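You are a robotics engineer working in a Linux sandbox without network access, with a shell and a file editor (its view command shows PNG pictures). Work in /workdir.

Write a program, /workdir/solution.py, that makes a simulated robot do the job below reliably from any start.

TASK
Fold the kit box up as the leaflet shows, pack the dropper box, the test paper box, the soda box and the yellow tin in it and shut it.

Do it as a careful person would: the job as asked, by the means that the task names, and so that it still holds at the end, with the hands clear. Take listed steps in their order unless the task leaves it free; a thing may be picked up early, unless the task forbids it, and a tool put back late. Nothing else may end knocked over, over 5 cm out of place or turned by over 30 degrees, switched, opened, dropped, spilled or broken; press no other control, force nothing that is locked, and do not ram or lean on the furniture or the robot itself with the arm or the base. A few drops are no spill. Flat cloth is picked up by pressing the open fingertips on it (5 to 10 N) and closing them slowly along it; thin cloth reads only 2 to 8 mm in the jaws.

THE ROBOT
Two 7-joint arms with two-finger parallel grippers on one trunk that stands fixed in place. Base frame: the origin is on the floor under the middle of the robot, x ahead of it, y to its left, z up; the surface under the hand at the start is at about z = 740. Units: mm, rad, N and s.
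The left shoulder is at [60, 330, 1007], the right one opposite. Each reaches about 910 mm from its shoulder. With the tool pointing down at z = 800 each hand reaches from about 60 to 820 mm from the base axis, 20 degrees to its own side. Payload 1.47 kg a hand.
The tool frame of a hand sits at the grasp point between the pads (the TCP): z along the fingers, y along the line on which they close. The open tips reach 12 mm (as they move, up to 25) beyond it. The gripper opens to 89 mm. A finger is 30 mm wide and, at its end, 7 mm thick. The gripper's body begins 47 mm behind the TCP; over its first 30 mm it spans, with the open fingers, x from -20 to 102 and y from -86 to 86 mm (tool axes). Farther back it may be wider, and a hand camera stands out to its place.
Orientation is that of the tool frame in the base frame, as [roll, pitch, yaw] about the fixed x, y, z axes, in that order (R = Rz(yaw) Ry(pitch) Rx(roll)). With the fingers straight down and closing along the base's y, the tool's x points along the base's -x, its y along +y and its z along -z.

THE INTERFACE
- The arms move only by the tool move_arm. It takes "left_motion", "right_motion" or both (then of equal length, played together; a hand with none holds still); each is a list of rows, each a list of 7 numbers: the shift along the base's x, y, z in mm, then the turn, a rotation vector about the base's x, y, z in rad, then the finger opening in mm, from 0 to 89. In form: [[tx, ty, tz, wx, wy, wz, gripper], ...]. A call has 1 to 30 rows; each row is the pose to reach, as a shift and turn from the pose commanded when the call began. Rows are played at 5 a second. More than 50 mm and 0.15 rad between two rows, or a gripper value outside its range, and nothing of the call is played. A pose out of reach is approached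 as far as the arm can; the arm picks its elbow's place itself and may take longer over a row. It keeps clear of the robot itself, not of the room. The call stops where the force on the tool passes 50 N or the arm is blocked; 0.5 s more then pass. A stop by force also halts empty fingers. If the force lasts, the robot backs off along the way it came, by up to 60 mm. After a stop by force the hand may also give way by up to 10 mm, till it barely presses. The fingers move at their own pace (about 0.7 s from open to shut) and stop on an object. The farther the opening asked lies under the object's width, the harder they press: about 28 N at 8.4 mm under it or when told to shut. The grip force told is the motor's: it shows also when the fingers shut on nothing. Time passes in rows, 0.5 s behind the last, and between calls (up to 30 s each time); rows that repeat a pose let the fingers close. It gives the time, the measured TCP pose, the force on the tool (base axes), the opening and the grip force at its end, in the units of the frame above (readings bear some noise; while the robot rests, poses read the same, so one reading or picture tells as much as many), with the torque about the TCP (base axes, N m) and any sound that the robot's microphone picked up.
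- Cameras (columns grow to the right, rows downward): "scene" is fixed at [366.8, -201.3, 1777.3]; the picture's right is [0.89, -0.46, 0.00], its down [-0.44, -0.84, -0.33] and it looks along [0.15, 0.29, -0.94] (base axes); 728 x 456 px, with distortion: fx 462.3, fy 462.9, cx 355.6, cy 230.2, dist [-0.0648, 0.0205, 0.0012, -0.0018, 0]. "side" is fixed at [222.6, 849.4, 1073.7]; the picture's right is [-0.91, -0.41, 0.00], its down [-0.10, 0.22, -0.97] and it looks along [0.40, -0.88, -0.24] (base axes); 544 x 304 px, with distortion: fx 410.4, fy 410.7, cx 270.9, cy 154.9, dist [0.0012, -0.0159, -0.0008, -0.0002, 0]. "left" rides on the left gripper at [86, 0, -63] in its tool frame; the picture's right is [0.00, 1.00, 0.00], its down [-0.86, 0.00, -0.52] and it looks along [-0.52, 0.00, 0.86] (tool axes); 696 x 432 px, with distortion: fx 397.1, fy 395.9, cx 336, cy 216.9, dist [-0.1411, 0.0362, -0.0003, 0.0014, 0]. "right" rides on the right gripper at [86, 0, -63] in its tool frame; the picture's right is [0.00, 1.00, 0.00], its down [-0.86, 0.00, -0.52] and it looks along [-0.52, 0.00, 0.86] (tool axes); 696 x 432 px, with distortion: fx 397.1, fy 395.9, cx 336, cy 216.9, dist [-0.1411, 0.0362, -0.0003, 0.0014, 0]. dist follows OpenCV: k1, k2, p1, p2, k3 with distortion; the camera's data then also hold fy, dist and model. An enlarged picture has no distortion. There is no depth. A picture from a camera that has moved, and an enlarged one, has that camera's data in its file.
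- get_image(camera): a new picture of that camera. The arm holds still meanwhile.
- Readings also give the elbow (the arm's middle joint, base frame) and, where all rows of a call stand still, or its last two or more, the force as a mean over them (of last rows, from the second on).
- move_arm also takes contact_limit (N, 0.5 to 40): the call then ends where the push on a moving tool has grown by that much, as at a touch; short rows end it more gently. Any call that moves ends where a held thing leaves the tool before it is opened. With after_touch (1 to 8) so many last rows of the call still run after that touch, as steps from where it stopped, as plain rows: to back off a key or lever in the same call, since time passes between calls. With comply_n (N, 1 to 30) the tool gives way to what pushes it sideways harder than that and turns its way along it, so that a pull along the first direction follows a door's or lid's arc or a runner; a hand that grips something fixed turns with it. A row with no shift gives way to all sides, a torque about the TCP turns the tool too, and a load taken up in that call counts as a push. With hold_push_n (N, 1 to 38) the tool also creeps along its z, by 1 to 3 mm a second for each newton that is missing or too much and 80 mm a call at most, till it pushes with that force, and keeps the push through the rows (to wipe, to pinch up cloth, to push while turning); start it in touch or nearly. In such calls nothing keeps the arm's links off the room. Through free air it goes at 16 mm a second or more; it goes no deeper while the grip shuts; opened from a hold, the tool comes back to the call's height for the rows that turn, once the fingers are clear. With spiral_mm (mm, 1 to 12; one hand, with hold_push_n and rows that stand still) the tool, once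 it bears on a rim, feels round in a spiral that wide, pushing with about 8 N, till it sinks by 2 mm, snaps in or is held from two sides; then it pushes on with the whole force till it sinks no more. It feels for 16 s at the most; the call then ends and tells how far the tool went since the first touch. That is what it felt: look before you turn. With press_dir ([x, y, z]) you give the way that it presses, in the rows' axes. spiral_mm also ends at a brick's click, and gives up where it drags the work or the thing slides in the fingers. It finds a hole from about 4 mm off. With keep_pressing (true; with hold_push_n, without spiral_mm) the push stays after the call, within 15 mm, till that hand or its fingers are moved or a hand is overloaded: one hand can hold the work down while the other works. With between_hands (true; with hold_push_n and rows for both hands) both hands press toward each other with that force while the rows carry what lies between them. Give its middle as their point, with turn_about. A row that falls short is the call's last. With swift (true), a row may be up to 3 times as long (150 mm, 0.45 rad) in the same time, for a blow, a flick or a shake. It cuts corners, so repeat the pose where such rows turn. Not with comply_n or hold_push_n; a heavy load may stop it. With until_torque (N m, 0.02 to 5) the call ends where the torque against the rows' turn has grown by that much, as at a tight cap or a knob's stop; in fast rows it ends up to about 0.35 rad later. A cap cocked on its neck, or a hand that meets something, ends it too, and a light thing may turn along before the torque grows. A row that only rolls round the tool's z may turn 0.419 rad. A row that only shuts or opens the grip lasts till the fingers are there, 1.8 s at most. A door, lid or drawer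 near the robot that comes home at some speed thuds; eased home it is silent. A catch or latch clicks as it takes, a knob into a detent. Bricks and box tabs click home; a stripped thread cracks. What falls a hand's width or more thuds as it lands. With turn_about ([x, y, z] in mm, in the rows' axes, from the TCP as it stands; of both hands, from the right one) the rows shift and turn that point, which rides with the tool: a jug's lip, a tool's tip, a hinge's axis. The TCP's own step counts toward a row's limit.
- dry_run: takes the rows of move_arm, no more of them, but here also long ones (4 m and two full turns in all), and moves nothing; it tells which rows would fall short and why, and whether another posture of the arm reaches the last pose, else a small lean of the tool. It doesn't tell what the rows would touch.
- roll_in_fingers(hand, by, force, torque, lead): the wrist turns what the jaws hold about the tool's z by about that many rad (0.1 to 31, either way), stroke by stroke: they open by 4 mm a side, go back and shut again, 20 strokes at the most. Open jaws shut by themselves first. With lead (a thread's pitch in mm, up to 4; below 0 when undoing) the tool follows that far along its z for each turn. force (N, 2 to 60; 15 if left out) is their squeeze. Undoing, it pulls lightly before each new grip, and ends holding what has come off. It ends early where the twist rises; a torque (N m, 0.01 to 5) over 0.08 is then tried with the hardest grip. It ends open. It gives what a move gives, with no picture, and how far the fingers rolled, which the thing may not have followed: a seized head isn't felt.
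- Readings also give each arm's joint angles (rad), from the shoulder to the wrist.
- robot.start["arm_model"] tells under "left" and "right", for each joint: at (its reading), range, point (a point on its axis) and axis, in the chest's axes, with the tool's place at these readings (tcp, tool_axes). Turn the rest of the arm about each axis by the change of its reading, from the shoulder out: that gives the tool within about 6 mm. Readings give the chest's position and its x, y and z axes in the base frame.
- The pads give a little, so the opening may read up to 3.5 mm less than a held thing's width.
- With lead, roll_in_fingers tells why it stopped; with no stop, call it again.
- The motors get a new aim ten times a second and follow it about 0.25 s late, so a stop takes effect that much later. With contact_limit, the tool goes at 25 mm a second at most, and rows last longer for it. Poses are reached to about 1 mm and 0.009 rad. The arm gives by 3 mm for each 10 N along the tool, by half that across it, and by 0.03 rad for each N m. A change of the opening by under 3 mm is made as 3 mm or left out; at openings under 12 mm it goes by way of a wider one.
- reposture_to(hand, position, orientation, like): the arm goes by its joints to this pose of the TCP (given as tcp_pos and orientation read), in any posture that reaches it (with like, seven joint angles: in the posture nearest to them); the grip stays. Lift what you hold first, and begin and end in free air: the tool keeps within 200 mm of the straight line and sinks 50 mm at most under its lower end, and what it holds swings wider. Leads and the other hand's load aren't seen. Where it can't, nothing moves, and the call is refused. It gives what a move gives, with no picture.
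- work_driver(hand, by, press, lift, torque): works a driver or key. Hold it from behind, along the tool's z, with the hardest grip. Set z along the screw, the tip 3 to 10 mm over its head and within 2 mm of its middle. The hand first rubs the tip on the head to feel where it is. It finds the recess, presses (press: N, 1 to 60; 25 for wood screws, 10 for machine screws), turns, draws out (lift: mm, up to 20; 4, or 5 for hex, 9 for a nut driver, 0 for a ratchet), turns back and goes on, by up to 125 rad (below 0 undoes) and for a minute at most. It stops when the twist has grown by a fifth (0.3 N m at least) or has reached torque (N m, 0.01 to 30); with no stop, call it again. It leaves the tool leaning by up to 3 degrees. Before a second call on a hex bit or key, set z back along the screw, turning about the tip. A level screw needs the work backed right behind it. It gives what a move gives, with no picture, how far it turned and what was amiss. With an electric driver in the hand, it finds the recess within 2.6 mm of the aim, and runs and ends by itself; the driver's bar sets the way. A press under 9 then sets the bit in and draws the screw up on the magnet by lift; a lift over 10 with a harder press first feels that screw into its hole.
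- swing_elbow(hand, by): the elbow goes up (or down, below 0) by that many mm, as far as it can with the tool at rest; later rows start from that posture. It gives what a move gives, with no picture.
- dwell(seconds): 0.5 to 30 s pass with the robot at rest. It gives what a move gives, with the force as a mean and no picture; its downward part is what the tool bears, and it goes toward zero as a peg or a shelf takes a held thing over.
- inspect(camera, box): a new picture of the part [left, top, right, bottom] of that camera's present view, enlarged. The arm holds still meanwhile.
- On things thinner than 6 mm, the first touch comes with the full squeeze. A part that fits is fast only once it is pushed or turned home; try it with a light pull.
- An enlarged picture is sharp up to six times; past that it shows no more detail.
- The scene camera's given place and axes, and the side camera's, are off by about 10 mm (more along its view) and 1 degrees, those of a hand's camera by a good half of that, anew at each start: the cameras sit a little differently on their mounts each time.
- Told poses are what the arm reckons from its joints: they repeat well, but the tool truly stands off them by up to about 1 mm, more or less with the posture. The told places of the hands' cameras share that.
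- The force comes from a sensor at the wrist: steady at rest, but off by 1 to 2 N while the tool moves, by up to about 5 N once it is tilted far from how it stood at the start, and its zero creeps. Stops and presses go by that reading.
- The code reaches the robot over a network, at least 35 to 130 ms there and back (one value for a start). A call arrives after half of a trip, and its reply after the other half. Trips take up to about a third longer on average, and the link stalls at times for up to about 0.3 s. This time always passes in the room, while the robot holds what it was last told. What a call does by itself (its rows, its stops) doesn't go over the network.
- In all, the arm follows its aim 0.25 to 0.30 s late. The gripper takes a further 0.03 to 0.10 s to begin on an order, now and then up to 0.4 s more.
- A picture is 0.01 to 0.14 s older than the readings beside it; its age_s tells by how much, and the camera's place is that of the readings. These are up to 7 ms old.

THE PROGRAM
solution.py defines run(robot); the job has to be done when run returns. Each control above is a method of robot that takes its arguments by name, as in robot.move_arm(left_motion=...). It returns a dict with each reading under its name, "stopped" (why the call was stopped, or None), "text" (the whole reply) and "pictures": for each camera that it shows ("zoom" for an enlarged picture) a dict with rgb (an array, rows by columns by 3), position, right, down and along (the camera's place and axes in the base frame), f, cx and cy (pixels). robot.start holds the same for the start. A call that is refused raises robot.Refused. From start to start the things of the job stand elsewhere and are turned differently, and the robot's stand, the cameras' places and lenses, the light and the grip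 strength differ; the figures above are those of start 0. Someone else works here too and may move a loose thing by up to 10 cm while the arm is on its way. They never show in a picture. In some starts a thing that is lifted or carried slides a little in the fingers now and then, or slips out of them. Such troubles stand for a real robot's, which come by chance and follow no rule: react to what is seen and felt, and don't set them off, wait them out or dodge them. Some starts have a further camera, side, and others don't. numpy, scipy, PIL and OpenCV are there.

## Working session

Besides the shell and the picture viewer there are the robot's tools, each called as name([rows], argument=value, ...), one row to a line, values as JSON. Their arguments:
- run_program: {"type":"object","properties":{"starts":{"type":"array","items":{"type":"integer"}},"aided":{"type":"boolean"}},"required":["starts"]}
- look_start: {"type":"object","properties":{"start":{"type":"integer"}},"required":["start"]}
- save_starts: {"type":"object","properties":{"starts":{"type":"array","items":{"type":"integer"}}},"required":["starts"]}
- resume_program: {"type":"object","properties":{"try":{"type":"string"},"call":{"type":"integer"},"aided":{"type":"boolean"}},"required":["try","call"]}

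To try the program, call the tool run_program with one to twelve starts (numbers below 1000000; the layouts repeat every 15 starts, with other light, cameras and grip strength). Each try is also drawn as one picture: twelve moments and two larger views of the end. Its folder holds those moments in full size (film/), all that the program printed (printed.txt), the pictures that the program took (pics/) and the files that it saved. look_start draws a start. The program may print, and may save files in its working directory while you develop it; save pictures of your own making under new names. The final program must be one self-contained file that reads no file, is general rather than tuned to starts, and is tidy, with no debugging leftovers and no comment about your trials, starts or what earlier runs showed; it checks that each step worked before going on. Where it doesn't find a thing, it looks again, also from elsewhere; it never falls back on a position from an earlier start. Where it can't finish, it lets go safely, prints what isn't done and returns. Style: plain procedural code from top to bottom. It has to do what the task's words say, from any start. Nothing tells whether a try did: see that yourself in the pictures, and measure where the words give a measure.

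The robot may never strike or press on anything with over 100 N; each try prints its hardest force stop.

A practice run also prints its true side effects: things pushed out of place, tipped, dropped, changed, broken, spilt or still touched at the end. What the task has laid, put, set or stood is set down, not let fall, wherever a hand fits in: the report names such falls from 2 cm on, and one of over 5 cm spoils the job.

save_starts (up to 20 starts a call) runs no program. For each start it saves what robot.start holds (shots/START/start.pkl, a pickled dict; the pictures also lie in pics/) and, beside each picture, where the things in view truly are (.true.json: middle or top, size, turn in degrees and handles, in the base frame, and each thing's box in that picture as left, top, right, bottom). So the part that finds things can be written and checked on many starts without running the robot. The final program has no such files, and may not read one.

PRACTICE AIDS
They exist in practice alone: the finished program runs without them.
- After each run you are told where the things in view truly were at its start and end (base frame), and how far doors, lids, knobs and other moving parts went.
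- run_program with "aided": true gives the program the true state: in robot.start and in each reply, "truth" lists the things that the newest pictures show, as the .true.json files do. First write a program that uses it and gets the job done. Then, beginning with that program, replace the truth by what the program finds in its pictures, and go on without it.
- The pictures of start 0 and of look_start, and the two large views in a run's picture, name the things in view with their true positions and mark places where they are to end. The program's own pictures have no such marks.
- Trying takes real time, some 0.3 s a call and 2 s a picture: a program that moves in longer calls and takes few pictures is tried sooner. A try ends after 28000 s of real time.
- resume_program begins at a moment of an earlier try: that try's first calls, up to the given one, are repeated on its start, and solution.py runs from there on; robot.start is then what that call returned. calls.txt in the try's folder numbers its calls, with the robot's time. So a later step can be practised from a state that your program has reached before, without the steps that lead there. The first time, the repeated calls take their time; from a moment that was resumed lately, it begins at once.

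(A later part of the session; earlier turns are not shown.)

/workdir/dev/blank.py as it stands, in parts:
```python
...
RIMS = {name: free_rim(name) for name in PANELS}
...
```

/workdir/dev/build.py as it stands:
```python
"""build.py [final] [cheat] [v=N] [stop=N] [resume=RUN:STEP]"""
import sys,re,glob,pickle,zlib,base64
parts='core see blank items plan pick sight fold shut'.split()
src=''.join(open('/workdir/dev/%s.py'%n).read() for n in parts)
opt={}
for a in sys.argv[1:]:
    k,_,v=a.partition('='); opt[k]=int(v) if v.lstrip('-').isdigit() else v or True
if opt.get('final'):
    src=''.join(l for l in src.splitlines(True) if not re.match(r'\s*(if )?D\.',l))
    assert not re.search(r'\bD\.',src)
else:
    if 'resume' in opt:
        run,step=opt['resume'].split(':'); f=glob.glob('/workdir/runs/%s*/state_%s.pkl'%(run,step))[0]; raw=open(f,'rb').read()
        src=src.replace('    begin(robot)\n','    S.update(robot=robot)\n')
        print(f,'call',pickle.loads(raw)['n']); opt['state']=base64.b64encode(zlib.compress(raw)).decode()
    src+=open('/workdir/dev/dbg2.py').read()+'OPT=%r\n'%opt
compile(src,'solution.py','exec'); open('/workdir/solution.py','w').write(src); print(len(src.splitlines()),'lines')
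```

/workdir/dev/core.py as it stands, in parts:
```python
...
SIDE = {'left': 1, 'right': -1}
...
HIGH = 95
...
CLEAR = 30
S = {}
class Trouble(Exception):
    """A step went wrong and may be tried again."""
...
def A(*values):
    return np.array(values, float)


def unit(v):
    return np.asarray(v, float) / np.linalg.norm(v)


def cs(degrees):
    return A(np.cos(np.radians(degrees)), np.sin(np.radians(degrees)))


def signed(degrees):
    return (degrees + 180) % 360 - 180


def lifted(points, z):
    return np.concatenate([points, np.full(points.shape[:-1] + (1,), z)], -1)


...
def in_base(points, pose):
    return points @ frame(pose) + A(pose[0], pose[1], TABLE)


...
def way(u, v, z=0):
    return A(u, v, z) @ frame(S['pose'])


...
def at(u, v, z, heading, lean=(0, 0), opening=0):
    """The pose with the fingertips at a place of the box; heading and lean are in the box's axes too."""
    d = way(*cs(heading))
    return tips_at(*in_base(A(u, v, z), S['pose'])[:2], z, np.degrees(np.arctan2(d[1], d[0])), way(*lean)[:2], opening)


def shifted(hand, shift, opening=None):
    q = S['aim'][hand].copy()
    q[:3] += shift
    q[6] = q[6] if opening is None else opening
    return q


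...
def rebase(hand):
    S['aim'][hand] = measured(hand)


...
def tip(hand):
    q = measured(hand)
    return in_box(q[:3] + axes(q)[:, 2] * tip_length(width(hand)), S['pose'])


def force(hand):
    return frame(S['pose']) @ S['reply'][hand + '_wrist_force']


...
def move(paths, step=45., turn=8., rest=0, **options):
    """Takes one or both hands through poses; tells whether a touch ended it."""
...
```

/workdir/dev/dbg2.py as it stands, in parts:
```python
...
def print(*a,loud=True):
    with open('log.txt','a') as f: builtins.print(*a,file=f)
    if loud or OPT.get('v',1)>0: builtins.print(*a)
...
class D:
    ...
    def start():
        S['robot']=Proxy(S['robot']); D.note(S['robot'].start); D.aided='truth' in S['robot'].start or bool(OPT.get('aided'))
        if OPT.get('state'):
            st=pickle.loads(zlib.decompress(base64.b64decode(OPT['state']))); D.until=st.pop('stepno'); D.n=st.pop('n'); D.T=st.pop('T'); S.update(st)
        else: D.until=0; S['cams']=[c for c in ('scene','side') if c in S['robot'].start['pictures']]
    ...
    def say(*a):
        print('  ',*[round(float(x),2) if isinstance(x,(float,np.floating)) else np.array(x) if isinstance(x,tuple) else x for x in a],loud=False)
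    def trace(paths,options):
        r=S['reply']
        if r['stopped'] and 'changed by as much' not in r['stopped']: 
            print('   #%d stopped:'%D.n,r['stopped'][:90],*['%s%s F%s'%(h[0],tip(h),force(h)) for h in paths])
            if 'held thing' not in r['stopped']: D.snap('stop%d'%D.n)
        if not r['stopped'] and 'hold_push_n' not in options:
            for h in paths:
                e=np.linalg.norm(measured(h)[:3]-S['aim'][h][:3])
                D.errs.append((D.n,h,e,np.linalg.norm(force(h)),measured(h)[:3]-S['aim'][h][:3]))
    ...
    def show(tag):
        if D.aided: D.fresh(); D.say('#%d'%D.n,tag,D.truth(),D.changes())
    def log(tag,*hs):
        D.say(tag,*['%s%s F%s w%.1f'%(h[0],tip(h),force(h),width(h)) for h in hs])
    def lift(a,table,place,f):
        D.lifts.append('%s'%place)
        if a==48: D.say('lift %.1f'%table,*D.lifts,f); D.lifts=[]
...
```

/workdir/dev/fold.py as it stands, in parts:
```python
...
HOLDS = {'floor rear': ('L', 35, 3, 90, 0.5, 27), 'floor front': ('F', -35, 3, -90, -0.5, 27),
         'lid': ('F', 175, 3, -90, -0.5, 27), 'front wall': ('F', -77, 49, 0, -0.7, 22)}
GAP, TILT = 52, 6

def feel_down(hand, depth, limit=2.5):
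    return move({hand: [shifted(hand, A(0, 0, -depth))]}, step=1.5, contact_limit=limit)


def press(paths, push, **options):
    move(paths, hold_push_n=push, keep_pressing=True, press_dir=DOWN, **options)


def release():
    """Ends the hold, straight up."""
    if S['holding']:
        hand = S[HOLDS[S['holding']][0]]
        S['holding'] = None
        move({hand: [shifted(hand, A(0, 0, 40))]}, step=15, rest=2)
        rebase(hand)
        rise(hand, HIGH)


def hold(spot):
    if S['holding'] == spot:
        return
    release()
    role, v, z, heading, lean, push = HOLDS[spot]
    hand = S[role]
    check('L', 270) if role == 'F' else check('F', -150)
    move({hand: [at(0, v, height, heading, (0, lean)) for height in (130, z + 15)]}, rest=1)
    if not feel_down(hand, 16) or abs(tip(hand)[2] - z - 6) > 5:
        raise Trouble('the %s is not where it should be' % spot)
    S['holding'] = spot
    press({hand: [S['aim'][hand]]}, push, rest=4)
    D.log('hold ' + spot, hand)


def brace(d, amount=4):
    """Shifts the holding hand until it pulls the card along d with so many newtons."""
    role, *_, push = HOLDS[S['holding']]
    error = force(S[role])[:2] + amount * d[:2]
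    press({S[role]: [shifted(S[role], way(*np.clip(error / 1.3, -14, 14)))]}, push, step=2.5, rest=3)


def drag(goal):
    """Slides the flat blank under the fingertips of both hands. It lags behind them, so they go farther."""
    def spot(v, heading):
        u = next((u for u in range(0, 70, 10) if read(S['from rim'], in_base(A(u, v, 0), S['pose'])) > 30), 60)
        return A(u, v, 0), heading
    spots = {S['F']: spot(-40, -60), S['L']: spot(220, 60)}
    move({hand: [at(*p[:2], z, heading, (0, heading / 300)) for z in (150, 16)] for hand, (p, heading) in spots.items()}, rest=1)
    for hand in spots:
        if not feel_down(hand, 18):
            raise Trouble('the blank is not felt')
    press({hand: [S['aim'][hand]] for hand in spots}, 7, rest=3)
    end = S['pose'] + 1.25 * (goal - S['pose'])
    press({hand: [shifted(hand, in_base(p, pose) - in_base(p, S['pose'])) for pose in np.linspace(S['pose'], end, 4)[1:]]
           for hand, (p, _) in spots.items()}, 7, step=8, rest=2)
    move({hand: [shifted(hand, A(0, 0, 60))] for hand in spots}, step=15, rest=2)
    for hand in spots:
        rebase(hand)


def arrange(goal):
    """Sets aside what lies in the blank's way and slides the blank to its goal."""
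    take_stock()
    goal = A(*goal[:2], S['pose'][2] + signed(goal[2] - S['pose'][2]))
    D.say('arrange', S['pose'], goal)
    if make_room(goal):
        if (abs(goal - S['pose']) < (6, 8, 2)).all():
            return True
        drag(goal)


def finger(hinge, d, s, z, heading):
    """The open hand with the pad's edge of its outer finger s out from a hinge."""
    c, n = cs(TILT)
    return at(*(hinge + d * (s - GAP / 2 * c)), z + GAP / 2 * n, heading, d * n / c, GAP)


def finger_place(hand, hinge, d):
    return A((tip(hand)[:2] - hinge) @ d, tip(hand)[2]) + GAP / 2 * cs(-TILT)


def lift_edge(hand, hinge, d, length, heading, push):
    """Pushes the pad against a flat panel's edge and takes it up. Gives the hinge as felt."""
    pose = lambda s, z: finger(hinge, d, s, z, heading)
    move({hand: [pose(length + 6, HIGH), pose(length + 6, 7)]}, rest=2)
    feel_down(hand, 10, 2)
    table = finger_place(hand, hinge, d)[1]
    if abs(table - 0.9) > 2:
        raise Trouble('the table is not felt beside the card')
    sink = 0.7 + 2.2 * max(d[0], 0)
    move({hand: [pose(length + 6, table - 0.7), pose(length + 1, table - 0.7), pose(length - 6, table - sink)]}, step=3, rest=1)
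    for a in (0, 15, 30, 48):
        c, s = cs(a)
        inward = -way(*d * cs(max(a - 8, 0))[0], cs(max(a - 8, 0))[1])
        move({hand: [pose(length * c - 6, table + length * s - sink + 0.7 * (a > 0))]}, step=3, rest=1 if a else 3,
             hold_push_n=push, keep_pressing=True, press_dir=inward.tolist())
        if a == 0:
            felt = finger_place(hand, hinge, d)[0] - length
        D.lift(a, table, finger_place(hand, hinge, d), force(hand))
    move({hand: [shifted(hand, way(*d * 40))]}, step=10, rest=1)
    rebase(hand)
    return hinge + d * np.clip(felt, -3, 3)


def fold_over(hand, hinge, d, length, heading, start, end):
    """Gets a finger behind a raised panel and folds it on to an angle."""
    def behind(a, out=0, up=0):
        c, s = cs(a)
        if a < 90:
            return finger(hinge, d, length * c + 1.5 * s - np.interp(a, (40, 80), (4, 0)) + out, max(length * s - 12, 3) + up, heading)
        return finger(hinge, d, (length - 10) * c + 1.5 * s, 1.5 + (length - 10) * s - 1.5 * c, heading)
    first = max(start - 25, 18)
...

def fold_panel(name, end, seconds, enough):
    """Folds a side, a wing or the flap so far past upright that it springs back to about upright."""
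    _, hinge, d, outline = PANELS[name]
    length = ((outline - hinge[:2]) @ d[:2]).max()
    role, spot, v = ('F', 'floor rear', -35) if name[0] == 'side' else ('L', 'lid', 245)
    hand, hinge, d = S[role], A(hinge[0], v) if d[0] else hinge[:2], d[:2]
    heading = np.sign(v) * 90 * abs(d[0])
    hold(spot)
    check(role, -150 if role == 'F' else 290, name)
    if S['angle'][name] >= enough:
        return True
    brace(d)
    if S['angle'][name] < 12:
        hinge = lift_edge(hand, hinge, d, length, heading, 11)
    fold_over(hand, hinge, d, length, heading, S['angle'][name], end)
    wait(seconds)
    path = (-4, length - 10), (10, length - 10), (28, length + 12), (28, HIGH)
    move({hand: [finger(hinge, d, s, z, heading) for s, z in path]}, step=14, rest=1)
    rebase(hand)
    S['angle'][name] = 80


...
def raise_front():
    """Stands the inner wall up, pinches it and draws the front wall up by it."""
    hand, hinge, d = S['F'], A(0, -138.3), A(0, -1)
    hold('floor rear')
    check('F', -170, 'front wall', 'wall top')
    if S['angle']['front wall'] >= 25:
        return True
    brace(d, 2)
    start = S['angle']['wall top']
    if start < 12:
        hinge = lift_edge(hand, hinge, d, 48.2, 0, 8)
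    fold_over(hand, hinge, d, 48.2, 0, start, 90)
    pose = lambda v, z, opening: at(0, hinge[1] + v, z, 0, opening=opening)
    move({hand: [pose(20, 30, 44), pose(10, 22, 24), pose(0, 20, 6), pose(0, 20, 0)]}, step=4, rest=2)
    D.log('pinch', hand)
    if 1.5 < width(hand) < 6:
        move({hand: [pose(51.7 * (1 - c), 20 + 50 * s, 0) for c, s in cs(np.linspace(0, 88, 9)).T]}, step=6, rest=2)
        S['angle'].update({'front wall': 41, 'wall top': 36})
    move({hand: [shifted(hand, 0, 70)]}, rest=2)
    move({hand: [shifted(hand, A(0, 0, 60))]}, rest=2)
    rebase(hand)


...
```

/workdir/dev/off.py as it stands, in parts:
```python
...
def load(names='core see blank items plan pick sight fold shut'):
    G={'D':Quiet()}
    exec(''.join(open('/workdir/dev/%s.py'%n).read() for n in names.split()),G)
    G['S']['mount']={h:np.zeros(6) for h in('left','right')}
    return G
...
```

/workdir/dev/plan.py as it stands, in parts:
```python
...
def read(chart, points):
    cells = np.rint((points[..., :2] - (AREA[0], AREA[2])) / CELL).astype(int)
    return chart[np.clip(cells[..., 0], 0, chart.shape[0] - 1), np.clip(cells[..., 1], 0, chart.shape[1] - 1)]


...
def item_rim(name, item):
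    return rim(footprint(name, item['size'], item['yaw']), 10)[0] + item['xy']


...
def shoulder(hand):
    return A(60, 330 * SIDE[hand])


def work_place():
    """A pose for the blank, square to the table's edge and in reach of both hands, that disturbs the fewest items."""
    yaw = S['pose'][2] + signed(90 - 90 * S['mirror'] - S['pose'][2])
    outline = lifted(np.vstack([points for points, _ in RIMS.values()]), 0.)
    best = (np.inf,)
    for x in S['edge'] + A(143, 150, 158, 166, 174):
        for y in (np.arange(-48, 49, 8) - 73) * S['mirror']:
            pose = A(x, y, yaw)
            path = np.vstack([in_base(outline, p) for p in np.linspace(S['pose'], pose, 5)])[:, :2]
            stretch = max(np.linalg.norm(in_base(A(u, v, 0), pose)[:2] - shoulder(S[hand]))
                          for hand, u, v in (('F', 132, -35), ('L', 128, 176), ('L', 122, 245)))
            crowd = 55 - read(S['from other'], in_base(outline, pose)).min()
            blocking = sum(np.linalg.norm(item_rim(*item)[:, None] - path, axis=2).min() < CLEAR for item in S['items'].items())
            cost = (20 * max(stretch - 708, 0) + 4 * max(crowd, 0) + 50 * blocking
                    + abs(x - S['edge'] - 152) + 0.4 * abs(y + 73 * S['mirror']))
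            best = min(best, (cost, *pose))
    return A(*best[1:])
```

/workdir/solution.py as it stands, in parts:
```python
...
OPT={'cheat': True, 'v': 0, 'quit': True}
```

```bash
cd /workdir/runs; cut -c1-150 036_start3/log.txt; echo; cut -c1-150 036_start4/log.txt; echo; head -32 036_start6/log.txt | cut -c1-150; grep -E "lift|pinch|seat" 036_start6/log.txt| cut -c1-150; tail -12 036_start6/log.txt | cut -c1-150
```

```text
== 1 #0 t=0 survey
   survey 0 0.57 0.97 [-7.3 -6.2  2.3  0.   0.1 -0.2] [-4.3 -1.2  9.6 -0.2 -0.4 -0.8]
   survey 1 0.6 0.96 [-7.3 -6.3  2.3  0.1  0.1 -0.2] [-4.3 -1.2  9.6 -0.2 -0.4 -0.8]
== 2 #6 t=15 bringing the blank into reach [557. -65.   0.]
   stock 583 [545.8  -0.6  16.9] [546.   -1.4  16.9]
   arrange [545.8  -0.6  16.9] [557. -65.  -0.]
   see test paper box left 118 0.93 [657.5 231.8] err [0.5 1.8] 0
   grip test paper box 35.3 5.0 [-0.  0.]
   park test paper box [ 20.4 696.  276.   88. ]
   put test paper box True [224.6 221.2   4.1] 5.0 35.3
   stock 581 [545.9  -0.5  16.9] [546.   -1.4  16.9]
   arrange [545.9  -0.5  16.9] [557. -65.   0.]
   stock 706 [567.3 -66.9   5.1] [567.  -68.3   5.2]
   arrange [567.3 -66.9   5.1] [557. -65.   0.]
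   #44 SHORT right 6.41 [ 0.1 -0.   0.2]
   stock 703 [563.1 -65.2   2.4] [562.5 -66.5   2.4]
   arrange [563.1 -65.2   2.4] [557. -65.  -0.]
   #55 SHORT right 5.91 [ 0.2 -0.1  0.2]
   stock 695 [561.5 -65.3   1.5] [561.4 -66.5   1.5]
   arrange [561.5 -65.3   1.5] [557. -65.   0.]
== 3 #60 t=142 folding a side ('side', 1)
   #64 F [561.4 -66.7   1.5] 
   hold floor rear l[ 3.3 33.5  8.7] F[-8.1  5.4 28.7] w0.0
   #71 F [564.6 -68.7   1.5] 
   lift 0.9 [44.5  0.8] [41.3 11.9] [35.3 24.3] [24.6 36.4] [ 9.1 -1.5  4.2]
   #80 SHORT right 7.76 [0.  0.2 0.2]
   over r[ 26.3 -34.5  29.8] F[ 1.7 -0.3  5.6] w52.7
   #89 F [561.9 -69.    0. ] side+=79
== 4 #89 t=200 folding a side ('side', -1)
   #93 F [561.9 -69.    0. ] 
   lift 0.3 [45.8  0.4] [43.5  8. ] [26.  21.2] [ 0.2 19.5] [0.  0.1 0.1]
   #102 SHORT right 30.93 [0.2 0.2 0.2]
   over r[-28.  -34.9  27.9] F[ 0.2 -0.1  0.2] w52.4
   #111 F [564.7 -67.4   1.9] 
   lift 0.6 [46.1 -0.1] [44.   8.3] [38.7 17.9] [14.2 28.5] [0.3 0.2 0.1]
   #120 SHORT right 14.33 [-0.  -0.2  0.1]
   over r[-27.9 -34.4  28.7] F[-1.2  1.2  4.9] w52.4
   #129 F [569.  -66.7   4.1] side-=78
== 5 #129 t=280 folding a back ear ('back ear', -1)
   #130 SHORT left 22.61 [-0.1 -0.4  0.6]
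   #135 L [559.3 -64.7   4. ] 
   hold floor front r[  2.3 -34.7   8.9] F[-9.8 -2.8 27.7] w0.0
   #142 L [561.4 -64.1   4.2] 
   #150 L [562.4 -63.9   4.2] side-=74 back ea-=86
== 6 #150 t=312 folding a back ear ('back ear', 1)
   #154 L [562.4 -63.7   4.2] 
   #162 L [563.  -63.7   4.1] side+=74 back ea+=85
== 7 #162 t=331 folding a front ear ('front ear', -1)
   #163 SHORT right 16.72 [0.4 0.3 0.3]
   #168 F [561.6 -64.2   4.1] 
   hold floor rear l[ 2.4 33.6  8.7] F[-8.1  5.6 27. ] w0.0
   #175 F [564.2 -65.9   4.1] 
   #183 F [565.5 -66.6   3.9] front e-=85
== 8 #183 t=363 folding a front ear ('front ear', 1)
   #187 F [565.5 -66.6   3.9] 
   #195 F [566.  -66.6   3.9] front e+=85
== 9 #195 t=382 raising the front wall
   #199 F [566.  -66.6   3.9] 
   lift 0.6 [48.3  0.3] [47.  13.3] [43.2 24.9] [34.7 38. ] [-1.1 -8.3  3.5]
   over r[   0.3 -114.5   42.9] F[ 1.1 -2.9  1.7] w52.1
   pinch r[  -0.7 -136.    19.3] F[1.3 2.6 1. ] w2.8
   #214 stopped: stopped in row 1 (left hand): the force on the tool passed its limit at 50 N (the readings r[  0.6 -88.3  74.9] F[ 0.8 -0.5 -0.1]
raising the front wall: stopped in row 1 (left hand): the force on the tool passed its limit at 50 N (the readings are from after the stop); the comma
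   #219 SHORT left 7.64 [ 0.2 -0.5  0.2]
Not done: raising the front wall did not work.
   #232 end [565.3 -61.4   3.9] front w=40 wall to=35

== 1 #0 t=0 survey
   survey 0 0.55 0.93 [ 2.4  3.7 10.6 -1.3 -0.  -0.6] [ 2.1  1.  20.1 -0.4 -0.8  0. ]
   survey 1 0.86 0.97 [ 2.7 -8.4  5.  -0.4  0.  -0.8] [ 2.7  0.9 20.2 -0.4 -0.6 -0.1]
== 2 #6 t=14 bringing the blank into reach [605.  81. 180.]
   stock 724 [604.1  69.1 173.7] [605.8  69.7 173.6]
   arrange [604.1  69.1 173.7] [605.  81. 180.]
   see yellow tin left 0 0.89 [492.9 278.5] err [0.9 0.5] 19
   grip yellow tin 45.5 5.0 [0. 0.]
   park yellow tin [ 65.3 496.  316.    0. ]
   put yellow tin True [-134.6 -233.     5.6] 5.0 45.5
   stock 725 [604.1  69.  173.7] [605.8  69.7 173.6]
   arrange [604.1  69.  173.7] [605.  81. 180.]
   stock 707 [608.2  80.2 177.9] [609.9  81.2 177.9]
   arrange [608.2  80.2 177.9] [605.  81. 180.]
   #44 SHORT left 5.6 [ 0.4 -0.  -0.2]
   stock 696 [608.2  81.  179. ] [609.6  81.6 179. ]
   arrange [608.2  81.  179. ] [605.  81. 180.]
   see soda box right 316 0.94 [786.2 -46.2] err [0.2 0.8] -2
   grip soda box 40.0 13.22 [-0.3 -0.1]
   park soda box [  60.3  752.  -244.   135. ]
   put soda box True [148.4 322.1  15.9] 13.22 40.0
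   stock 700 [608.4  80.8 179. ] [609.6  81.6 179. ]
   arrange [608.4  80.8 179. ] [605.  81. 180.]
== 3 #67 t=143 folding a side ('side', 1)
   #71 F [609.6  81.5 179. ] 
   hold floor rear r[ 3.7 33.4  9. ] F[-9.3  5.6 27.6] w0.0
   #78 F [613.4  83.6 179. ] 
   #80 SHORT left 89.35 [ 0.   0.  -0.5]
folding a side: the table is not felt beside the card
   #82 SHORT right 24.01 [ 0.5 -0.1 -0.2]
   #85 SHORT left 21.36 [ 0.4 -0.1 -0.2]
Not done: folding a side did not work.
   #96 end [608.6  79.3 179. ] 

== 1 #0 t=0 survey
   survey 0 0.57 0.98 [ 4.5 -3.7  7.7 -0.5 -0.3  0.5] [-1.7  0.   0.2  0.1 -0.4 -0.3]
   survey 1 0.76 0.97 [ 4.5 -4.   7.8 -0.3 -0.3  0.5] [-1.5  0.   0.2  0.1 -0.3 -0.3]
== 2 #9 t=17 bringing the blank into reach [564.  73. 180.]
   stock 612 [617.5 161.7 144.7] [619.1 162.3 144.6]
   arrange [617.5 161.7 144.7] [564.  73. 180.]
   see dropper box right 70 0.93 [ 556.9 -243.7] err [-0.1  0.3] 0
   grip dropper box 29.6 6.0 [0. 0.]
   park dropper box [  49.  712. -244.   45.]
   put dropper box True [312.1 275.8   5. ] 6.0 29.6
   stock 619 [617.5 161.5 144.7] [619.1 162.4 144.6]
   arrange [617.5 161.5 144.7] [564.  73. 180.]
   stock 716 [577.7  73.2 170.9] [578.4  73.3 170.9]
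   arrange [577.7  73.2 170.9] [564.  73. 180.]
   #47 SHORT left 5.61 [0.1 0.3 0.2]
   stock 714 [574.   73.3 175.7] [574.6  73.6 175.7]
   arrange [574.   73.3 175.7] [564.  73. 180.]
   #58 SHORT left 6.21 [-0.2  0.2 -0.2]
   stock 710 [571.3  73.3 177.9] [571.9  73.5 177.9]
   arrange [571.3  73.3 177.9] [564.  73. 180.]
   #69 SHORT left 6.71 [-0.3  0.1 -0.3]
   stock 715 [570.6  73.2 178.3] [571.3  73.5 178.3]
   arrange [570.6  73.2 178.3] [564.  73. 180.]
   #80 SHORT left 6.0 [0.1 0.5 0. ]
   stock 714 [570.2  73.1 178.4] [570.8  73.5 178.4]
   arrange [570.2  73.1 178.4] [564.  73. 180.]
   #91 SHORT left 6.11 [ 0.   0.5 -0.2]
   stock 716 [569.5  73.3 178.7] [570.   73.6 178.7]
   arrange [569.5  73.3 178.7] [564.  73. 180.]
== 3 #96 t=225 folding a side ('side', 1)
   #100 F [570.2  73.7 178.7] 
   hold floor rear r[ 4.1 32.5  8.9] F[-7.7  5.8 27.7] w0.0
   lift 0.5 [44.2  1.1] [41. 12.] [35.3 23.8] [24.6 36.5] [ 9.4 -2.1  4. ]
   lift 0.1 [46.   0.1] [43.7  7.9] [26.2 20.7] [-0.7 18.6] [-0.4  0.2 -0.5]
   lift 0.4 [46.3  0. ] [44.8  8. ] [39.5 17.7] [15.2 28.1] [-0.6  0.4 -0.9]
   lift 0.6 [47.  0.] [45.6 12.9] [41.8 25.8] [31.8 38.4] [-2.4 -7.3  3. ]
   pinch l[  -0.1 -134.5   19.9] F[ 1.4 -0.3  0.3] w2.8
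   seat l[  0.3 -83.   16.4] F[-5.2 -0.6 12.9] w9.2
   lift 0.8 [36.6  1.2] [33.5  9.7] [28.6 20.1] [19.5 30.4] [10.1  1.7  4.1]
   lift 0.7 [37.9 -0. ] [35.8  6.9] [20.3 18.2] [-4.6 14.5] [-0.1  0.3 -0.1]
   lift 0.7 [37.8 -0. ] [36.8  6.5] [32.5 14.3] [23.8 25.6] [-12.3   3.3   3.6]
   lift 0.5 [38.8 -0.1] [37.8  8.7] [33.8 18.5] [25.4 29.6] [-3.3 10.4  5.6]
   grip dropper box 29.6 6.0 [0. 0.]
   put dropper box True [-25.2  35.2   7.7] 6.0 29.6
   #432 top [563.4  72.4 178.3] 
   see dropper box top 0 0.97 [535.5  38.2] err [-0.5  0.2] 0
== 16 #432 t=839 packing the yellow tin
   #436 top [563.4  72.4 178.3] 
   see dropper box top 0 0.97 [535.7  38.2] err [-0.3  0.2] 0
   see yellow tin left 0 0.9 [727.6 408.8] err [ 0.6 -0.2] -48
   grip yellow tin 36.8 5.0 [0. 0.]
packing the yellow tin: the yellow tin is not in the jaws
Not done: packing the yellow tin did not work.
   #451 end [563.  72. 178.] 
```

```bash
cd /workdir/dev
python3 - <<'E'
import pickle
for s in range(0,15,2):
    d=pickle.load(open(f'/workdir/shots/{s}/start.pkl','rb')); print(s,d['chest position'],d['chest axes'][0], d['arm_model']['left'].keys() if s==0 else '')
E
python3 - <<'E'
p='/workdir/dev/fold.py'; s=open(p).read()
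i=s.index('def drag'); j=s.index('def arrange')
s=s[:i]+'''def drag(goal):
    """Slides the flat blank under the fingertips of both hands. It lags behind them, so they go farther."""
    pose, spots, paths = S['pose'], {}, {}
    for role, heading, choices in (('F', -60, (-165, -110, -50)), ('L', 60, (315, 270, 220, 170))):
        choices = [A(u, v, 0) for v in choices for u in (0, 40)]
        spot = next((p for p in choices if read(S['from rim'], in_base(p, pose)) > 30), choices[-1])
        spots[S[role]] = spot
        paths[S[role]] = [at(*spot[:2], z, heading, (0, heading / 300)) for z in (150, 16)]
    move(paths, rest=1)
    for hand in spots:
        if not feel_down(hand, 18):
            raise Trouble('the blank is not felt')
    press({hand: [S['aim'][hand]] for hand in spots}, 7, rest=3)
    for hand, spot in spots.items():
        shift = 1.2 * (in_base(spot, goal) - in_base(spot, pose))
        paths[hand] = [shifted(hand, shift + 4 * unit(shift) - (2, 0, 0))]
        paths[hand][0][3] += goal[2] - pose[2]
    press(paths, 7, step=8, rest=2)
    move({hand: [shifted(hand, A(0, 0, 60))] for hand in spots}, step=15, rest=2)
    for hand in spots:
        rebase(hand)


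'''+s[j:]
i=s.index('def finger('); j=s.index('def fold_panel')
s=s[:i]+'''def finger(hinge, d, s, z, heading):
    """The open hand, tilted outward, with the pad's edge of its outer finger s out from a hinge."""
    c, n = cs(11 if d[0] < 0 else 6)
    return at(*(hinge + d * (s - GAP / 2 * c)), z + GAP / 2 * n, heading, d * n / c, GAP)


def finger_place(hand, hinge, d):
    return A((tip(hand)[:2] - hinge) @ d, tip(hand)[2]) + GAP / 2 * cs(-11 if d[0] < 0 else -6)


def lift_edge(hand, hinge, d, length, heading, push):
    """Pushes the pad against a flat panel's edge and takes it up. Gives the hinge as felt, and the finger's lowest level."""
    pose = lambda s, z: finger(hinge, d, s, z, heading)
    move({hand: [pose(length + 6, HIGH), pose(length + 6, 7)]}, rest=2)
    feel_down(hand, 10, 2)
    low = finger_place(hand, hinge, d)[1]
    if low > 2.6:
        raise Trouble('the finger lands on something beside the card')
    sink = 0.7 + 2.2 * max(d[0], 0)
    move({hand: [pose(length + 6, low - 0.7), pose(length + 1, low - 0.7), pose(length - 6, low - sink)]}, step=3, rest=1)
    for a in (0, 15, 30, 48):
        c, s = cs(a)
        inward = -way(*d * cs(max(a - 8, 0))[0], cs(max(a - 8, 0))[1])
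        move({hand: [pose(length * c - 6, low + length * s - sink + 0.7 * (a > 0))]}, step=3, rest=1 if a else 3,
             hold_push_n=push, keep_pressing=True, press_dir=inward.tolist())
        if a == 0:
            felt = finger_place(hand, hinge, d)[0] - length
        D.lift(a, low, finger_place(hand, hinge, d), force(hand))
    move({hand: [shifted(hand, way(*d * 40))]}, step=10, rest=1)
    rebase(hand)
    D.show('lifted')
    return hinge + d * np.clip(felt, -3, 3), low


def fold_over(hand, hinge, d, length, heading, start, end, push):
    """Gets a finger behind a panel, raising it first if it lies flat, and folds it to an angle. Gives the hinge."""
    def behind(a, out=0, up=0):
        c, s = cs(a)
        if a < 90:
            return finger(hinge, d, length * c + 1.5 * s - np.interp(a, (40, 80), (4, 0)) + out, max(length * s - 12, low + 0.5) + up, heading)
        return finger(hinge, d, (length - 10) * c + 1.5 * s, 1.5 + (length - 10) * s - 1.5 * c, heading)
    low, first = 2.5, max(start - 25, 14)
    if start < 12:
        hinge, low = lift_edge(hand, hinge, d, length, heading, push)
    move({hand: [behind(first, 14, 27 if start < 12 else 80), behind(first, 14, 6), behind(first, 14)]}, step=15, rest=1)
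    move({hand: [behind(a) for a in np.linspace(first, end, 14)]}, step=6, rest=1)
    rebase(hand)
    move({hand: [behind(end)]}, step=3, rest=2)
    D.log('over', hand)
    return hinge


'''+s[j:]
s=s.replace("""    if S['angle'][name] < 12:
        hinge = lift_edge(hand, hinge, d, length, heading, 11)
    fold_over(hand, hinge, d, length, heading, S['angle'][name], end)
""","""    hinge = fold_over(hand, hinge, d, length, heading, S['angle'][name], end, 8 if d[0] < 0 else 11)
""")
s=s.replace("""    start = S['angle']['wall top']
    if start < 12:
        hinge = lift_edge(hand, hinge, d, 48.2, 0, 8)
    fold_over(hand, hinge, d, 48.2, 0, start, 90)
""","""    hinge = fold_over(hand, hinge, d, 48.2, 0, S['angle']['wall top'], 90, 8)
""")
s=s.replace("GAP, TILT = 52, 6","GAP = 52")
s=s.replace("""        S['holding'] = None
        move({hand: [shifted(hand, A(0, 0, 40))]}, step=15, rest=2)
""","""        S['holding'] = None
        move({hand: [shifted(hand, A(*-S['braced'], z)) for z in (15, 40)]}, step=8, rest=2)
""")
s=s.replace("""    S['holding'] = spot
""","""    S['holding'], S['braced'] = spot, np.zeros(2)
""")
s=s.replace("""    error = force(S[role])[:2] + amount * d[:2]
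    press({S[role]: [shifted(S[role], way(*np.clip(error / 1.3, -14, 14)))]}, push, step=2.5, rest=3)
""","""    shift = way(*np.clip((force(S[role])[:2] + amount * d) / 1.3, -14, 14))
    S['braced'] += shift[:2]
    press({S[role]: [shifted(S[role], shift)]}, push, step=2.5, rest=3)
""")
s=s.replace('"""Ends the hold, straight up."""','"""Ends the hold without drawing the card along."""')
open(p,'w').write(s)

p='/workdir/dev/plan.py'; s=open(p).read()
i=s.index('def work_place')
s=s[:i]+'''def work_place():
    """A pose for the blank in reach of both hands, with its near side and wing just over the table's edge."""
    yaw = S['pose'][2] + signed(90 - 90 * S['mirror'] - S['pose'][2])
    outline = lifted(np.vstack([points for points, _ in RIMS.values()]), 0.)
    best = (np.inf,)
    for aside in range(-64, 65, 8):
        pose = A(S['edge'] + 97, (aside - 73) * S['mirror'], yaw)
        path = np.vstack([in_base(outline, p) for p in np.linspace(S['pose'], pose, 5)])[:, :2]
        stretch = max(np.linalg.norm(in_base(A(u, v, 0), pose)[:2] - shoulder(S[role]))
                      for role, u, v in (('F', 132, -35), ('L', 128, 176), ('F', 0, 130), ('L', 0, 0)))
        crowd = 55 - read(S['from other'], in_base(outline, pose)).min()
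        blocking = sum(np.linalg.norm(item_rim(*item)[:, None] - path, axis=2).min() < CLEAR for item in S['items'].items())
        best = min(best, (20 * max(stretch - 690, 0) + 4 * max(crowd, 0) + 50 * blocking + 0.6 * abs(aside), *pose))
    return A(*best[1:])
'''
open(p,'w').write(s)
p='/workdir/dev/dbg2.py'; s=open(p).read()
s=s.replace("""        r=S['reply']
        if r['stopped'] and""","""        r=S['reply']
        if S['holding']:
            f=np.linalg.norm(force(S[HOLDS[S['holding']][0]]))
            if f>36 or OPT.get('holder'): D.say('#%d holder'%D.n,force(S[HOLDS[S['holding']][0]]),tip(S[HOLDS[S['holding']][0]]))
        if r['stopped'] and""")
s=s.replace("*['%s%s F%s'%(h[0],tip(h),force(h)) for h in paths])","*['%s%s F%s'%(h[0],tip(h),force(h)) for h in SIDE])")
open(p,'w').write(s)
E
python3 build.py cheat aided resume=036_start3:9 stop=9 quit holder
```

```text
0 [-0.0, -0.1, 1006.9] [1.0, 0.0004, 0.0] dict_keys(['at', 'range', 'point', 'axis', 'slides', 'tcp', 'tool_axes'])
2 [0.2, -0.2, 1007.1] [1.0, 0.0004, 0.0] 
4 [-0.1, 0.0, 1006.9] [1.0, 0.0004, 0.0] 
6 [0.1, 0.0, 1007.1] [1.0, 0.0, 0.0] 
8 [0.0, -0.1, 1007.0] [1.0, 0.0004, 0.0] 
10 [0.0, 0.1, 1007.0] [1.0, 0.0004, 0.0] 
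12 [-0.0, 0.0, 1007.1] [1.0, 0.0004, 0.0] 
14 [0.1, 0.0, 1006.8] [1.0, 0.0004, 0.0] 
/workdir/runs/036_start3/state_9.pkl call 195
1298 lines
```

```bash
cd /workdir/dev; sed -i "s/D.T=st.pop('T'); S.update(st)/D.T=st.pop('T'); S.update(st); S.setdefault('braced',np.zeros(2))/" dbg2.py; python3 build.py cheat aided resume=036_start3:9 stop=9 quit holder
```

```text
/workdir/runs/036_start3/state_9.pkl call 195
1298 lines
```

resume_program(try="036_start3", call=195, aided=true)

```text
start 3: the program ran to its end; ended at 442 s after 37 calls; force stops 0; side effects: none; picture: runs/037_start3/film.png
truly, at the start (base frame, mm): kit box middle [546.0, -1.0, 741.0], turned 17.0 degrees; dropper box middle [813.0, -287.0, 750.0], turned 89.0 degrees; kit box inside top [545.0, 0.0, 743.0], turned 17.0 degrees; test paper box middle [657.0, 230.0, 749.0], turned 116.0 degrees; soda box middle [547.0, -315.0, 750.0], turned 31.0 degrees; yellow tin middle [630.0, 339.0, 749.0], turned -72.0 degrees; kit box left lid wing middle [391.0, 181.0, 741.0], turned to 0.0 degrees (shut 90.0, open 0.0); kit box lid middle [483.0, 206.0, 741.0], turned to -0.0 degrees (shut 90.0, open 0.0); kit box lid flap middle [454.0, 302.0, 741.0], turned to 0.0 degrees (shut 90.0, open 0.0); kit box left back ear middle [413.0, 73.0, 741.0], turned to 0.0 degrees (shut 90.0, open 0.0); kit box back wall middle [514.0, 105.0, 741.0], turned to -0.0 degrees (shut 90.0, open 0.0); kit box right lid wing middle [573.0, 236.0, 741.0], turned to 0.0 degrees (shut 90.0, open 0.0); kit box left front ear middle [477.0, -140.0, 741.0], turned to -0.0 degrees (shut 90.0, open 0.0); kit box right back ear middle [615.0, 135.0, 741.0], turned to 0.0 degrees (shut 90.0, open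 0.0); kit box left side middle [445.0, -32.0, 741.0], turned to 0.0 degrees (shut 90.0, open 0.0); kit box inner wall middle [594.0, -159.0, 741.0], turned to 0.0 degrees (shut 90.0, open 0.0)
truly, at the end (base frame, mm): kit box middle [562.0, -65.0, 741.0], turned 4.0 degrees; dropper box middle [813.0, -287.0, 750.0], turned 89.0 degrees; kit box inside top [562.0, -63.0, 743.0], turned 4.0 degrees; test paper box middle [696.0, 275.0, 749.0], turned 88.0 degrees; soda box middle [547.0, -315.0, 750.0], turned 31.0 degrees; yellow tin middle [630.0, 339.0, 749.0], turned -72.0 degrees; silica gel tin middle [495.0, -511.0, 746.0], turned -90.0 degrees; clothes peg middle [495.0, 556.0, 745.0], turned -70.0 degrees; small crucible middle [510.0, -591.0, 754.0], turned -90.0 degrees; crucible shelf middle [610.0, -511.0, 754.0], turned -20.0 degrees; peg pot middle [610.0, 541.0, 760.0], turned -90.0 degrees; kit box lid flap middle [543.0, 252.0, 742.0], turned to 0.2 degrees (shut 90.0, open 0.0); kit box inner wall middle [570.0, -195.0, 802.0], turned to 0.9 degrees (shut 90.0, open 0.0); kit box wall top middle [570.0, -189.0, 775.0], turned to 36.6 degrees (shut 90.0, open 0.0); small crucible middle [510.0, -661.0, 754.0], turned -90.0 degrees; kit box left front ear middle [508.0, -154.0, 773.0], turned to 85.5 degrees (shut 90.0, open 0.0)
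truly, parts that move: kit box left lid wing turns from 90 (shut) to 0 (open) degrees: 0 at the start, 0 to 0.2 on the way, 0.2 at the end; kit box lid turns from 90 (shut) to 0 (open) degrees: -0 at the start, -0.4 to -0 on the way, -0.3 at the end; kit box lid flap turns from 90 (shut) to 0 (open) degrees: 0 at the start, 0 to 0.2 on the way, 0.2 at the end; kit box left back ear turns from 90 (shut) to 0 (open) degrees: 0 at the start, -0.4 to 147.4 on the way, 86.6 at the end; kit box back wall turns from 90 (shut) to 0 (open) degrees: -0 at the start, -0 to 1.5 on the way, 0 at the end; kit box right lid wing turns from 90 (shut) to 0 (open) degrees: 0 at the start, 0 to 0.3 on the way, 0.3 at the end; kit box left front ear turns from 90 (shut) to 0 (open) degrees: -0 at the start, -0.3 to 146.1 on the way, 85.5 at the end; kit box right back ear turns from 90 (shut) to 0 (open) degrees: 0 at the start, -1.3 to 145.1 on the way, 85 at the end
== 9 #195 t=382 raising the front wall
   #196 holder [-4.   2.1 25.7] [ 0.3 35.2  8.7]
   #199 F [566.  -66.6   3.9] side+=76 front e+=85 back ea+=85 side-=74 front e-=85 back ea-=86
   #200 holder [-1.2  1.6 26.9] [ 0.3 35.2  8.7]
   #201 holder [-1.2  1.3 26.8] [ 0.4 35.2  8.7]
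   #202 holder [-1.2  1.5 26.8] [ 0.4 35.2  8.7]
   #203 holder [-1.2  1.5 26.8] [ 0.4 35.2  8.7]
   #204 holder [-1.3  1.7 26.8] [ 0.4 35.2  8.7]
   #205 holder [-1.5  2.  26.9] [ 0.4 35.3  8.7]
   #206 holder [-1.4  2.  27. ] [ 0.4 35.4  8.7]
   #207 holder [-1.5  2.2 27.1] [ 0.5 35.6  8.7]
   lift 0.7 [48.4  0.5] [47.  13.3] [43.5 25. ] [34.6 38.8] [-0.  -7.8  3.2]
   #208 holder [-1.4  2.1 26.9] [ 0.5 35.6  8.7]
   #210 lifted [566.  -66.4   3.9] wall to=5
   #211 holder [-1.5  2.1 26.9] [ 0.5 35.5  8.7]
   #212 holder [-1.3  2.3 27. ] [ 0.6 35.6  8.7]
   #213 holder [-1.3  2.3 27. ] [ 0.6 35.6  8.7]
   over r[   0.4 -114.3   42.3] F[ 0.3 -3.   1.6] w52.1
   #214 holder [-1.1  1.9 26.6] [ 0.6 35.6  8.7]
   pinch r[  -0.3 -136.    19.5] F[0.3 2.6 0.4] w2.8
   #215 holder [-2.1  2.5 28.8] [ 0.5 34.9  9.4]
   #216 holder [-1.   1.3 25.6] [ 0.7 34.7  8.6]
   #217 holder [-1.4  1.5 26.7] [ 0.7 34.7  8.6]
   #218 holder [-1.4  1.3 26.7] [ 0.7 34.7  8.6]
   #221 F [565.6 -67.    3.6] front w=40 wall to=36
Not done: stopped for practice.
   #222 SHORT left 20.32 [-0.  -0.2  0.4]
   #232 end [561.9 -64.9   3.6]
```

```bash
cd /workdir/dev; python3 - <<'E'
p='/workdir/dev/fold.py'; s=open(p).read()
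s=s.replace("""        move({hand: [pose(51.7 * (1 - c), 20 + 50 * s, 0) for c, s in cs(np.linspace(0, 88, 9)).T]}, step=6, rest=2)
""","""        arc = [pose(51.7 * (1 - c), 20 + 47 * s, 0) for c, s in cs(np.linspace(0, 88, 9)).T]
        move({hand: arc + arc[-1:] * 4 + arc[:4:-1]}, step=6, rest=1)
""")
open(p,'w').write(s)
E
python3 build.py cheat v=0
```

```text
1299 lines
```

run_program(starts=[4,2], aided=true)

```text
start 4: the program ran to its end; ended at 574 s after 314 calls; force stops 0; side effects: none; picture: runs/038_start4/film.png
truly, at the start (base frame, mm): kit box middle [606.0, 70.0, 741.0], turned 174.0 degrees; dropper box middle [648.0, -390.0, 750.0], turned 141.0 degrees; kit box inside top [606.0, 68.0, 743.0], turned 174.0 degrees; test paper box middle [811.0, 211.0, 749.0], turned -107.0 degrees; soda box middle [786.0, -47.0, 750.0], turned 138.0 degrees; yellow tin middle [492.0, 278.0, 749.0], turned -19.0 degrees; kit box right lid wing middle [486.0, -138.0, 741.0], turned to 0.0 degrees (shut 90.0, open 0.0); kit box right back ear middle [489.0, -28.0, 741.0], turned to 0.0 degrees (shut 90.0, open 0.0); kit box lid middle [582.0, -145.0, 741.0], turned to 0.0 degrees (shut 90.0, open 0.0); kit box lid flap middle [571.0, -246.0, 741.0], turned to 0.0 degrees (shut 90.0, open 0.0); kit box right front ear middle [513.0, 193.0, 741.0], turned to -0.0 degrees (shut 90.0, open 0.0); kit box back wall middle [593.0, -40.0, 741.0], turned to -0.0 degrees (shut 90.0, open 0.0); kit box right side middle [501.0, 81.0, 741.0], turned to 0.0 degrees (shut 90.0, open 0.0); kit box left lid wing middle [676.0, -159.0, 741.0], turned to 0.0 degrees (shut 90.0, open 0.0); kit box wall top middle [621.0, 207.0, 741.0], turned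 to -0.0 degrees (shut 90.0, open 0.0); kit box front wall middle [618.0, 180.0, 741.0], turned to -0.0 degrees (shut 90.0, open 0.0)
truly, at the end (base frame, mm): kit box middle [568.0, 77.0, 741.0], turned 180.0 degrees; dropper box middle [648.0, -390.0, 750.0], turned 141.0 degrees; kit box inside top [568.0, 75.0, 743.0], turned 180.0 degrees; test paper box middle [811.0, 211.0, 749.0], turned -107.0 degrees; soda box middle [786.0, -47.0, 750.0], turned 138.0 degrees; yellow tin middle [744.0, 284.0, 749.0], turned -19.0 degrees; clothes peg middle [545.0, 456.0, 745.0], turned -70.0 degrees; peg pot middle [660.0, 441.0, 760.0], turned -90.0 degrees; silica gel tin middle [545.0, -611.0, 746.0], turned -90.0 degrees; kit box lid flap middle [568.0, -240.0, 742.0], turned to 0.1 degrees (shut 90.0, open 0.0); kit box wall top middle [568.0, 207.0, 753.0], turned to 149.4 degrees (shut 90.0, open 0.0); kit box right front ear middle [509.0, 162.0, 772.0], turned to 87.4 degrees (shut 90.0, open 0.0); kit box front wall middle [568.0, 187.0, 747.0], turned to 12.8 degrees (shut 90.0, open 0.0); kit box inner wall middle [568.0, 181.0, 749.0], turned to 30.1 degrees (shut 90.0, open 0.0); kit box right lid wing middle [472.0, -142.0, 742.0], turned to 0.0 degrees (shut 90.0, open 0.0); small crucible middle [560.0, -691.0, 754.0], turned -90.0 degrees
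truly, parts that move: kit box right lid wing turns from 90 (shut) to 0 (open) degrees: 0 at the start, 0 to 0 on the way, 0 at the end; kit box right back ear turns from 90 (shut) to 0 (open) degrees: 0 at the start, -1.9 to 147.8 on the way, 86.7 at the end; kit box lid turns from 90 (shut) to 0 (open) degrees: 0 at the start, -0.3 to 0 on the way, -0.3 at the end; kit box lid flap turns from 90 (shut) to 0 (open) degrees: 0 at the start, -0.1 to 0.1 on the way, 0.1 at the end; kit box right front ear turns from 90 (shut) to 0 (open) degrees: -0 at the start, -2 to 147.9 on the way, 87.4 at the end; kit box back wall turns from 90 (shut) to 0 (open) degrees: -0 at the start, -0 to 0.4 on the way, 0 at the end; kit box right side turns from 90 (shut) to 0 (open) degrees: 0 at the start, 0 to 135.3 on the way, 75.3 at the end; kit box left lid wing turns from 90 (shut) to 0 (open) degrees: 0 at the start, 0 to 0 on the way, 0 at the end
   #224 stopped: stopped in row 2 (left hand): the held thing left the tool; the commanded pose is now the  l[  4.4 -70.7  29.5] F[-2.7 -1.9  8.2] r[ 0.  34.6  9.1] F[ 0.8  0.3 25.6]
   #235 stopped: stopped in row 8 (left hand): the held thing left the tool; the commanded pose is now the  l[  2.4 -81.2  44.8] F[-4.  -3.2  7.6] r[ 0.2 35.9  9.1] F[ 1.4  0.6 26.2]
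Not done: locking the front wall did not work.

start 2: the program ran to its end; ended at 550 s after 295 calls; force stops 0; side effects: none; picture: runs/038_start2/film.png
truly, at the start (base frame, mm): kit box middle [500.0, 9.0, 741.0], turned 153.0 degrees; dropper box middle [622.0, -401.0, 750.0], turned -53.0 degrees; kit box inside top [499.0, 8.0, 743.0], turned 153.0 degrees; test paper box middle [538.0, 276.0, 749.0], turned 130.0 degrees; soda box middle [670.0, -293.0, 750.0], turned 52.0 degrees; yellow tin middle [722.0, 227.0, 749.0], turned -89.0 degrees; kit box right front ear middle [456.0, 157.0, 741.0], turned to -0.0 degrees (shut 90.0, open 0.0); kit box right side middle [405.0, 57.0, 741.0], turned to 0.0 degrees (shut 90.0, open 0.0); kit box front wall middle [550.0, 108.0, 741.0], turned to -0.0 degrees (shut 90.0, open 0.0); kit box wall top middle [562.0, 133.0, 741.0], turned to -0.0 degrees (shut 90.0, open 0.0); kit box lid middle [403.0, -184.0, 741.0], turned to -0.0 degrees (shut 90.0, open 0.0); kit box inner wall middle [574.0, 157.0, 741.0], turned to -0.0 degrees (shut 90.0, open 0.0); kit box left lid wing middle [486.0, -230.0, 741.0], turned to 0.0 degrees (shut 90.0, open 0.0); kit box lid flap middle [357.0, -274.0, 741.0], turned to 0.0 degrees (shut 90.0, open 0.0); kit box back wall middle [450.0, -90.0, 741.0], turned to -0.0 degrees (shut 90.0, open 0.0); kit box right lid wing middle [316.0, -144.0, 741.0], turned to 0.0 degrees (shut 90.0, open 0.0)
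truly, at the end (base frame, mm): kit box middle [470.0, 17.0, 741.0], turned -180.0 degrees; dropper box middle [622.0, -401.0, 750.0], turned -53.0 degrees; kit box inside top [470.0, 15.0, 743.0], turned -180.0 degrees; test paper box middle [538.0, 276.0, 749.0], turned 130.0 degrees; soda box middle [670.0, -293.0, 750.0], turned 52.0 degrees; yellow tin middle [722.0, 227.0, 749.0], turned -89.0 degrees; clothes peg middle [445.0, 456.0, 745.0], turned -70.0 degrees; peg pot middle [560.0, 441.0, 760.0], turned -90.0 degrees; kit box lid flap middle [473.0, -301.0, 742.0], turned to 0.1 degrees (shut 90.0, open 0.0); silica gel tin middle [445.0, -611.0, 746.0], turned -90.0 degrees; kit box lid middle [472.0, -200.0, 742.0], turned to -0.0 degrees (shut 90.0, open 0.0); crucible shelf middle [560.0, -611.0, 754.0], turned -20.0 degrees; kit box right lid wing middle [377.0, -204.0, 741.0], turned to -0.0 degrees (shut 90.0, open 0.0); kit box wall top middle [470.0, 133.0, 783.0], turned to 29.3 degrees (shut 90.0, open 0.0); kit box left lid wing middle [568.0, -202.0, 742.0], turned to 0.1 degrees (shut 90.0, open 0.0); kit box inner wall middle [470.0, 112.0, 797.0], turned to 70.3 degrees (shut 90.0, open 0.0)
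truly, parts that move: kit box right front ear turns from 90 (shut) to 0 (open) degrees: -0 at the start, -2.8 to 148 on the way, 87.2 at the end; kit box right side turns from 90 (shut) to 0 (open) degrees: 0 at the start, 0 to 135.9 on the way, 80.7 at the end; kit box front wall turns from 90 (shut) to 0 (open) degrees: -0 at the start, -0.1 to 91 on the way, 52.5 at the end; kit box wall top turns from 90 (shut) to 0 (open) degrees: -0 at the start, -0.1 to 59.1 on the way, 29.3 at the end; kit box lid turns from 90 (shut) to 0 (open) degrees: -0 at the start, -0.3 to -0 on the way, -0 at the end; kit box inner wall turns from 90 (shut) to 0 (open) degrees: -0 at the start, -0.7 to 121.3 on the way, 70.3 at the end; kit box left lid wing turns from 90 (shut) to 0 (open) degrees: 0 at the start, 0 to 0.1 on the way, 0.1 at the end; kit box lid flap turns from 90 (shut) to 0 (open) degrees: 0 at the start, -0.1 to 0.1 on the way, 0.1 at the end
   #185 stopped: stopped in row 7 (left hand): the held thing left the tool; the commanded pose is now the  l[  1.9 -70.8  51.4] F[ 0.3 -1.2  2.3] r[ 0.5 34.7  9.4] F[-0.6  2.8 27.6]
Not done: locking the front wall did not work.
```

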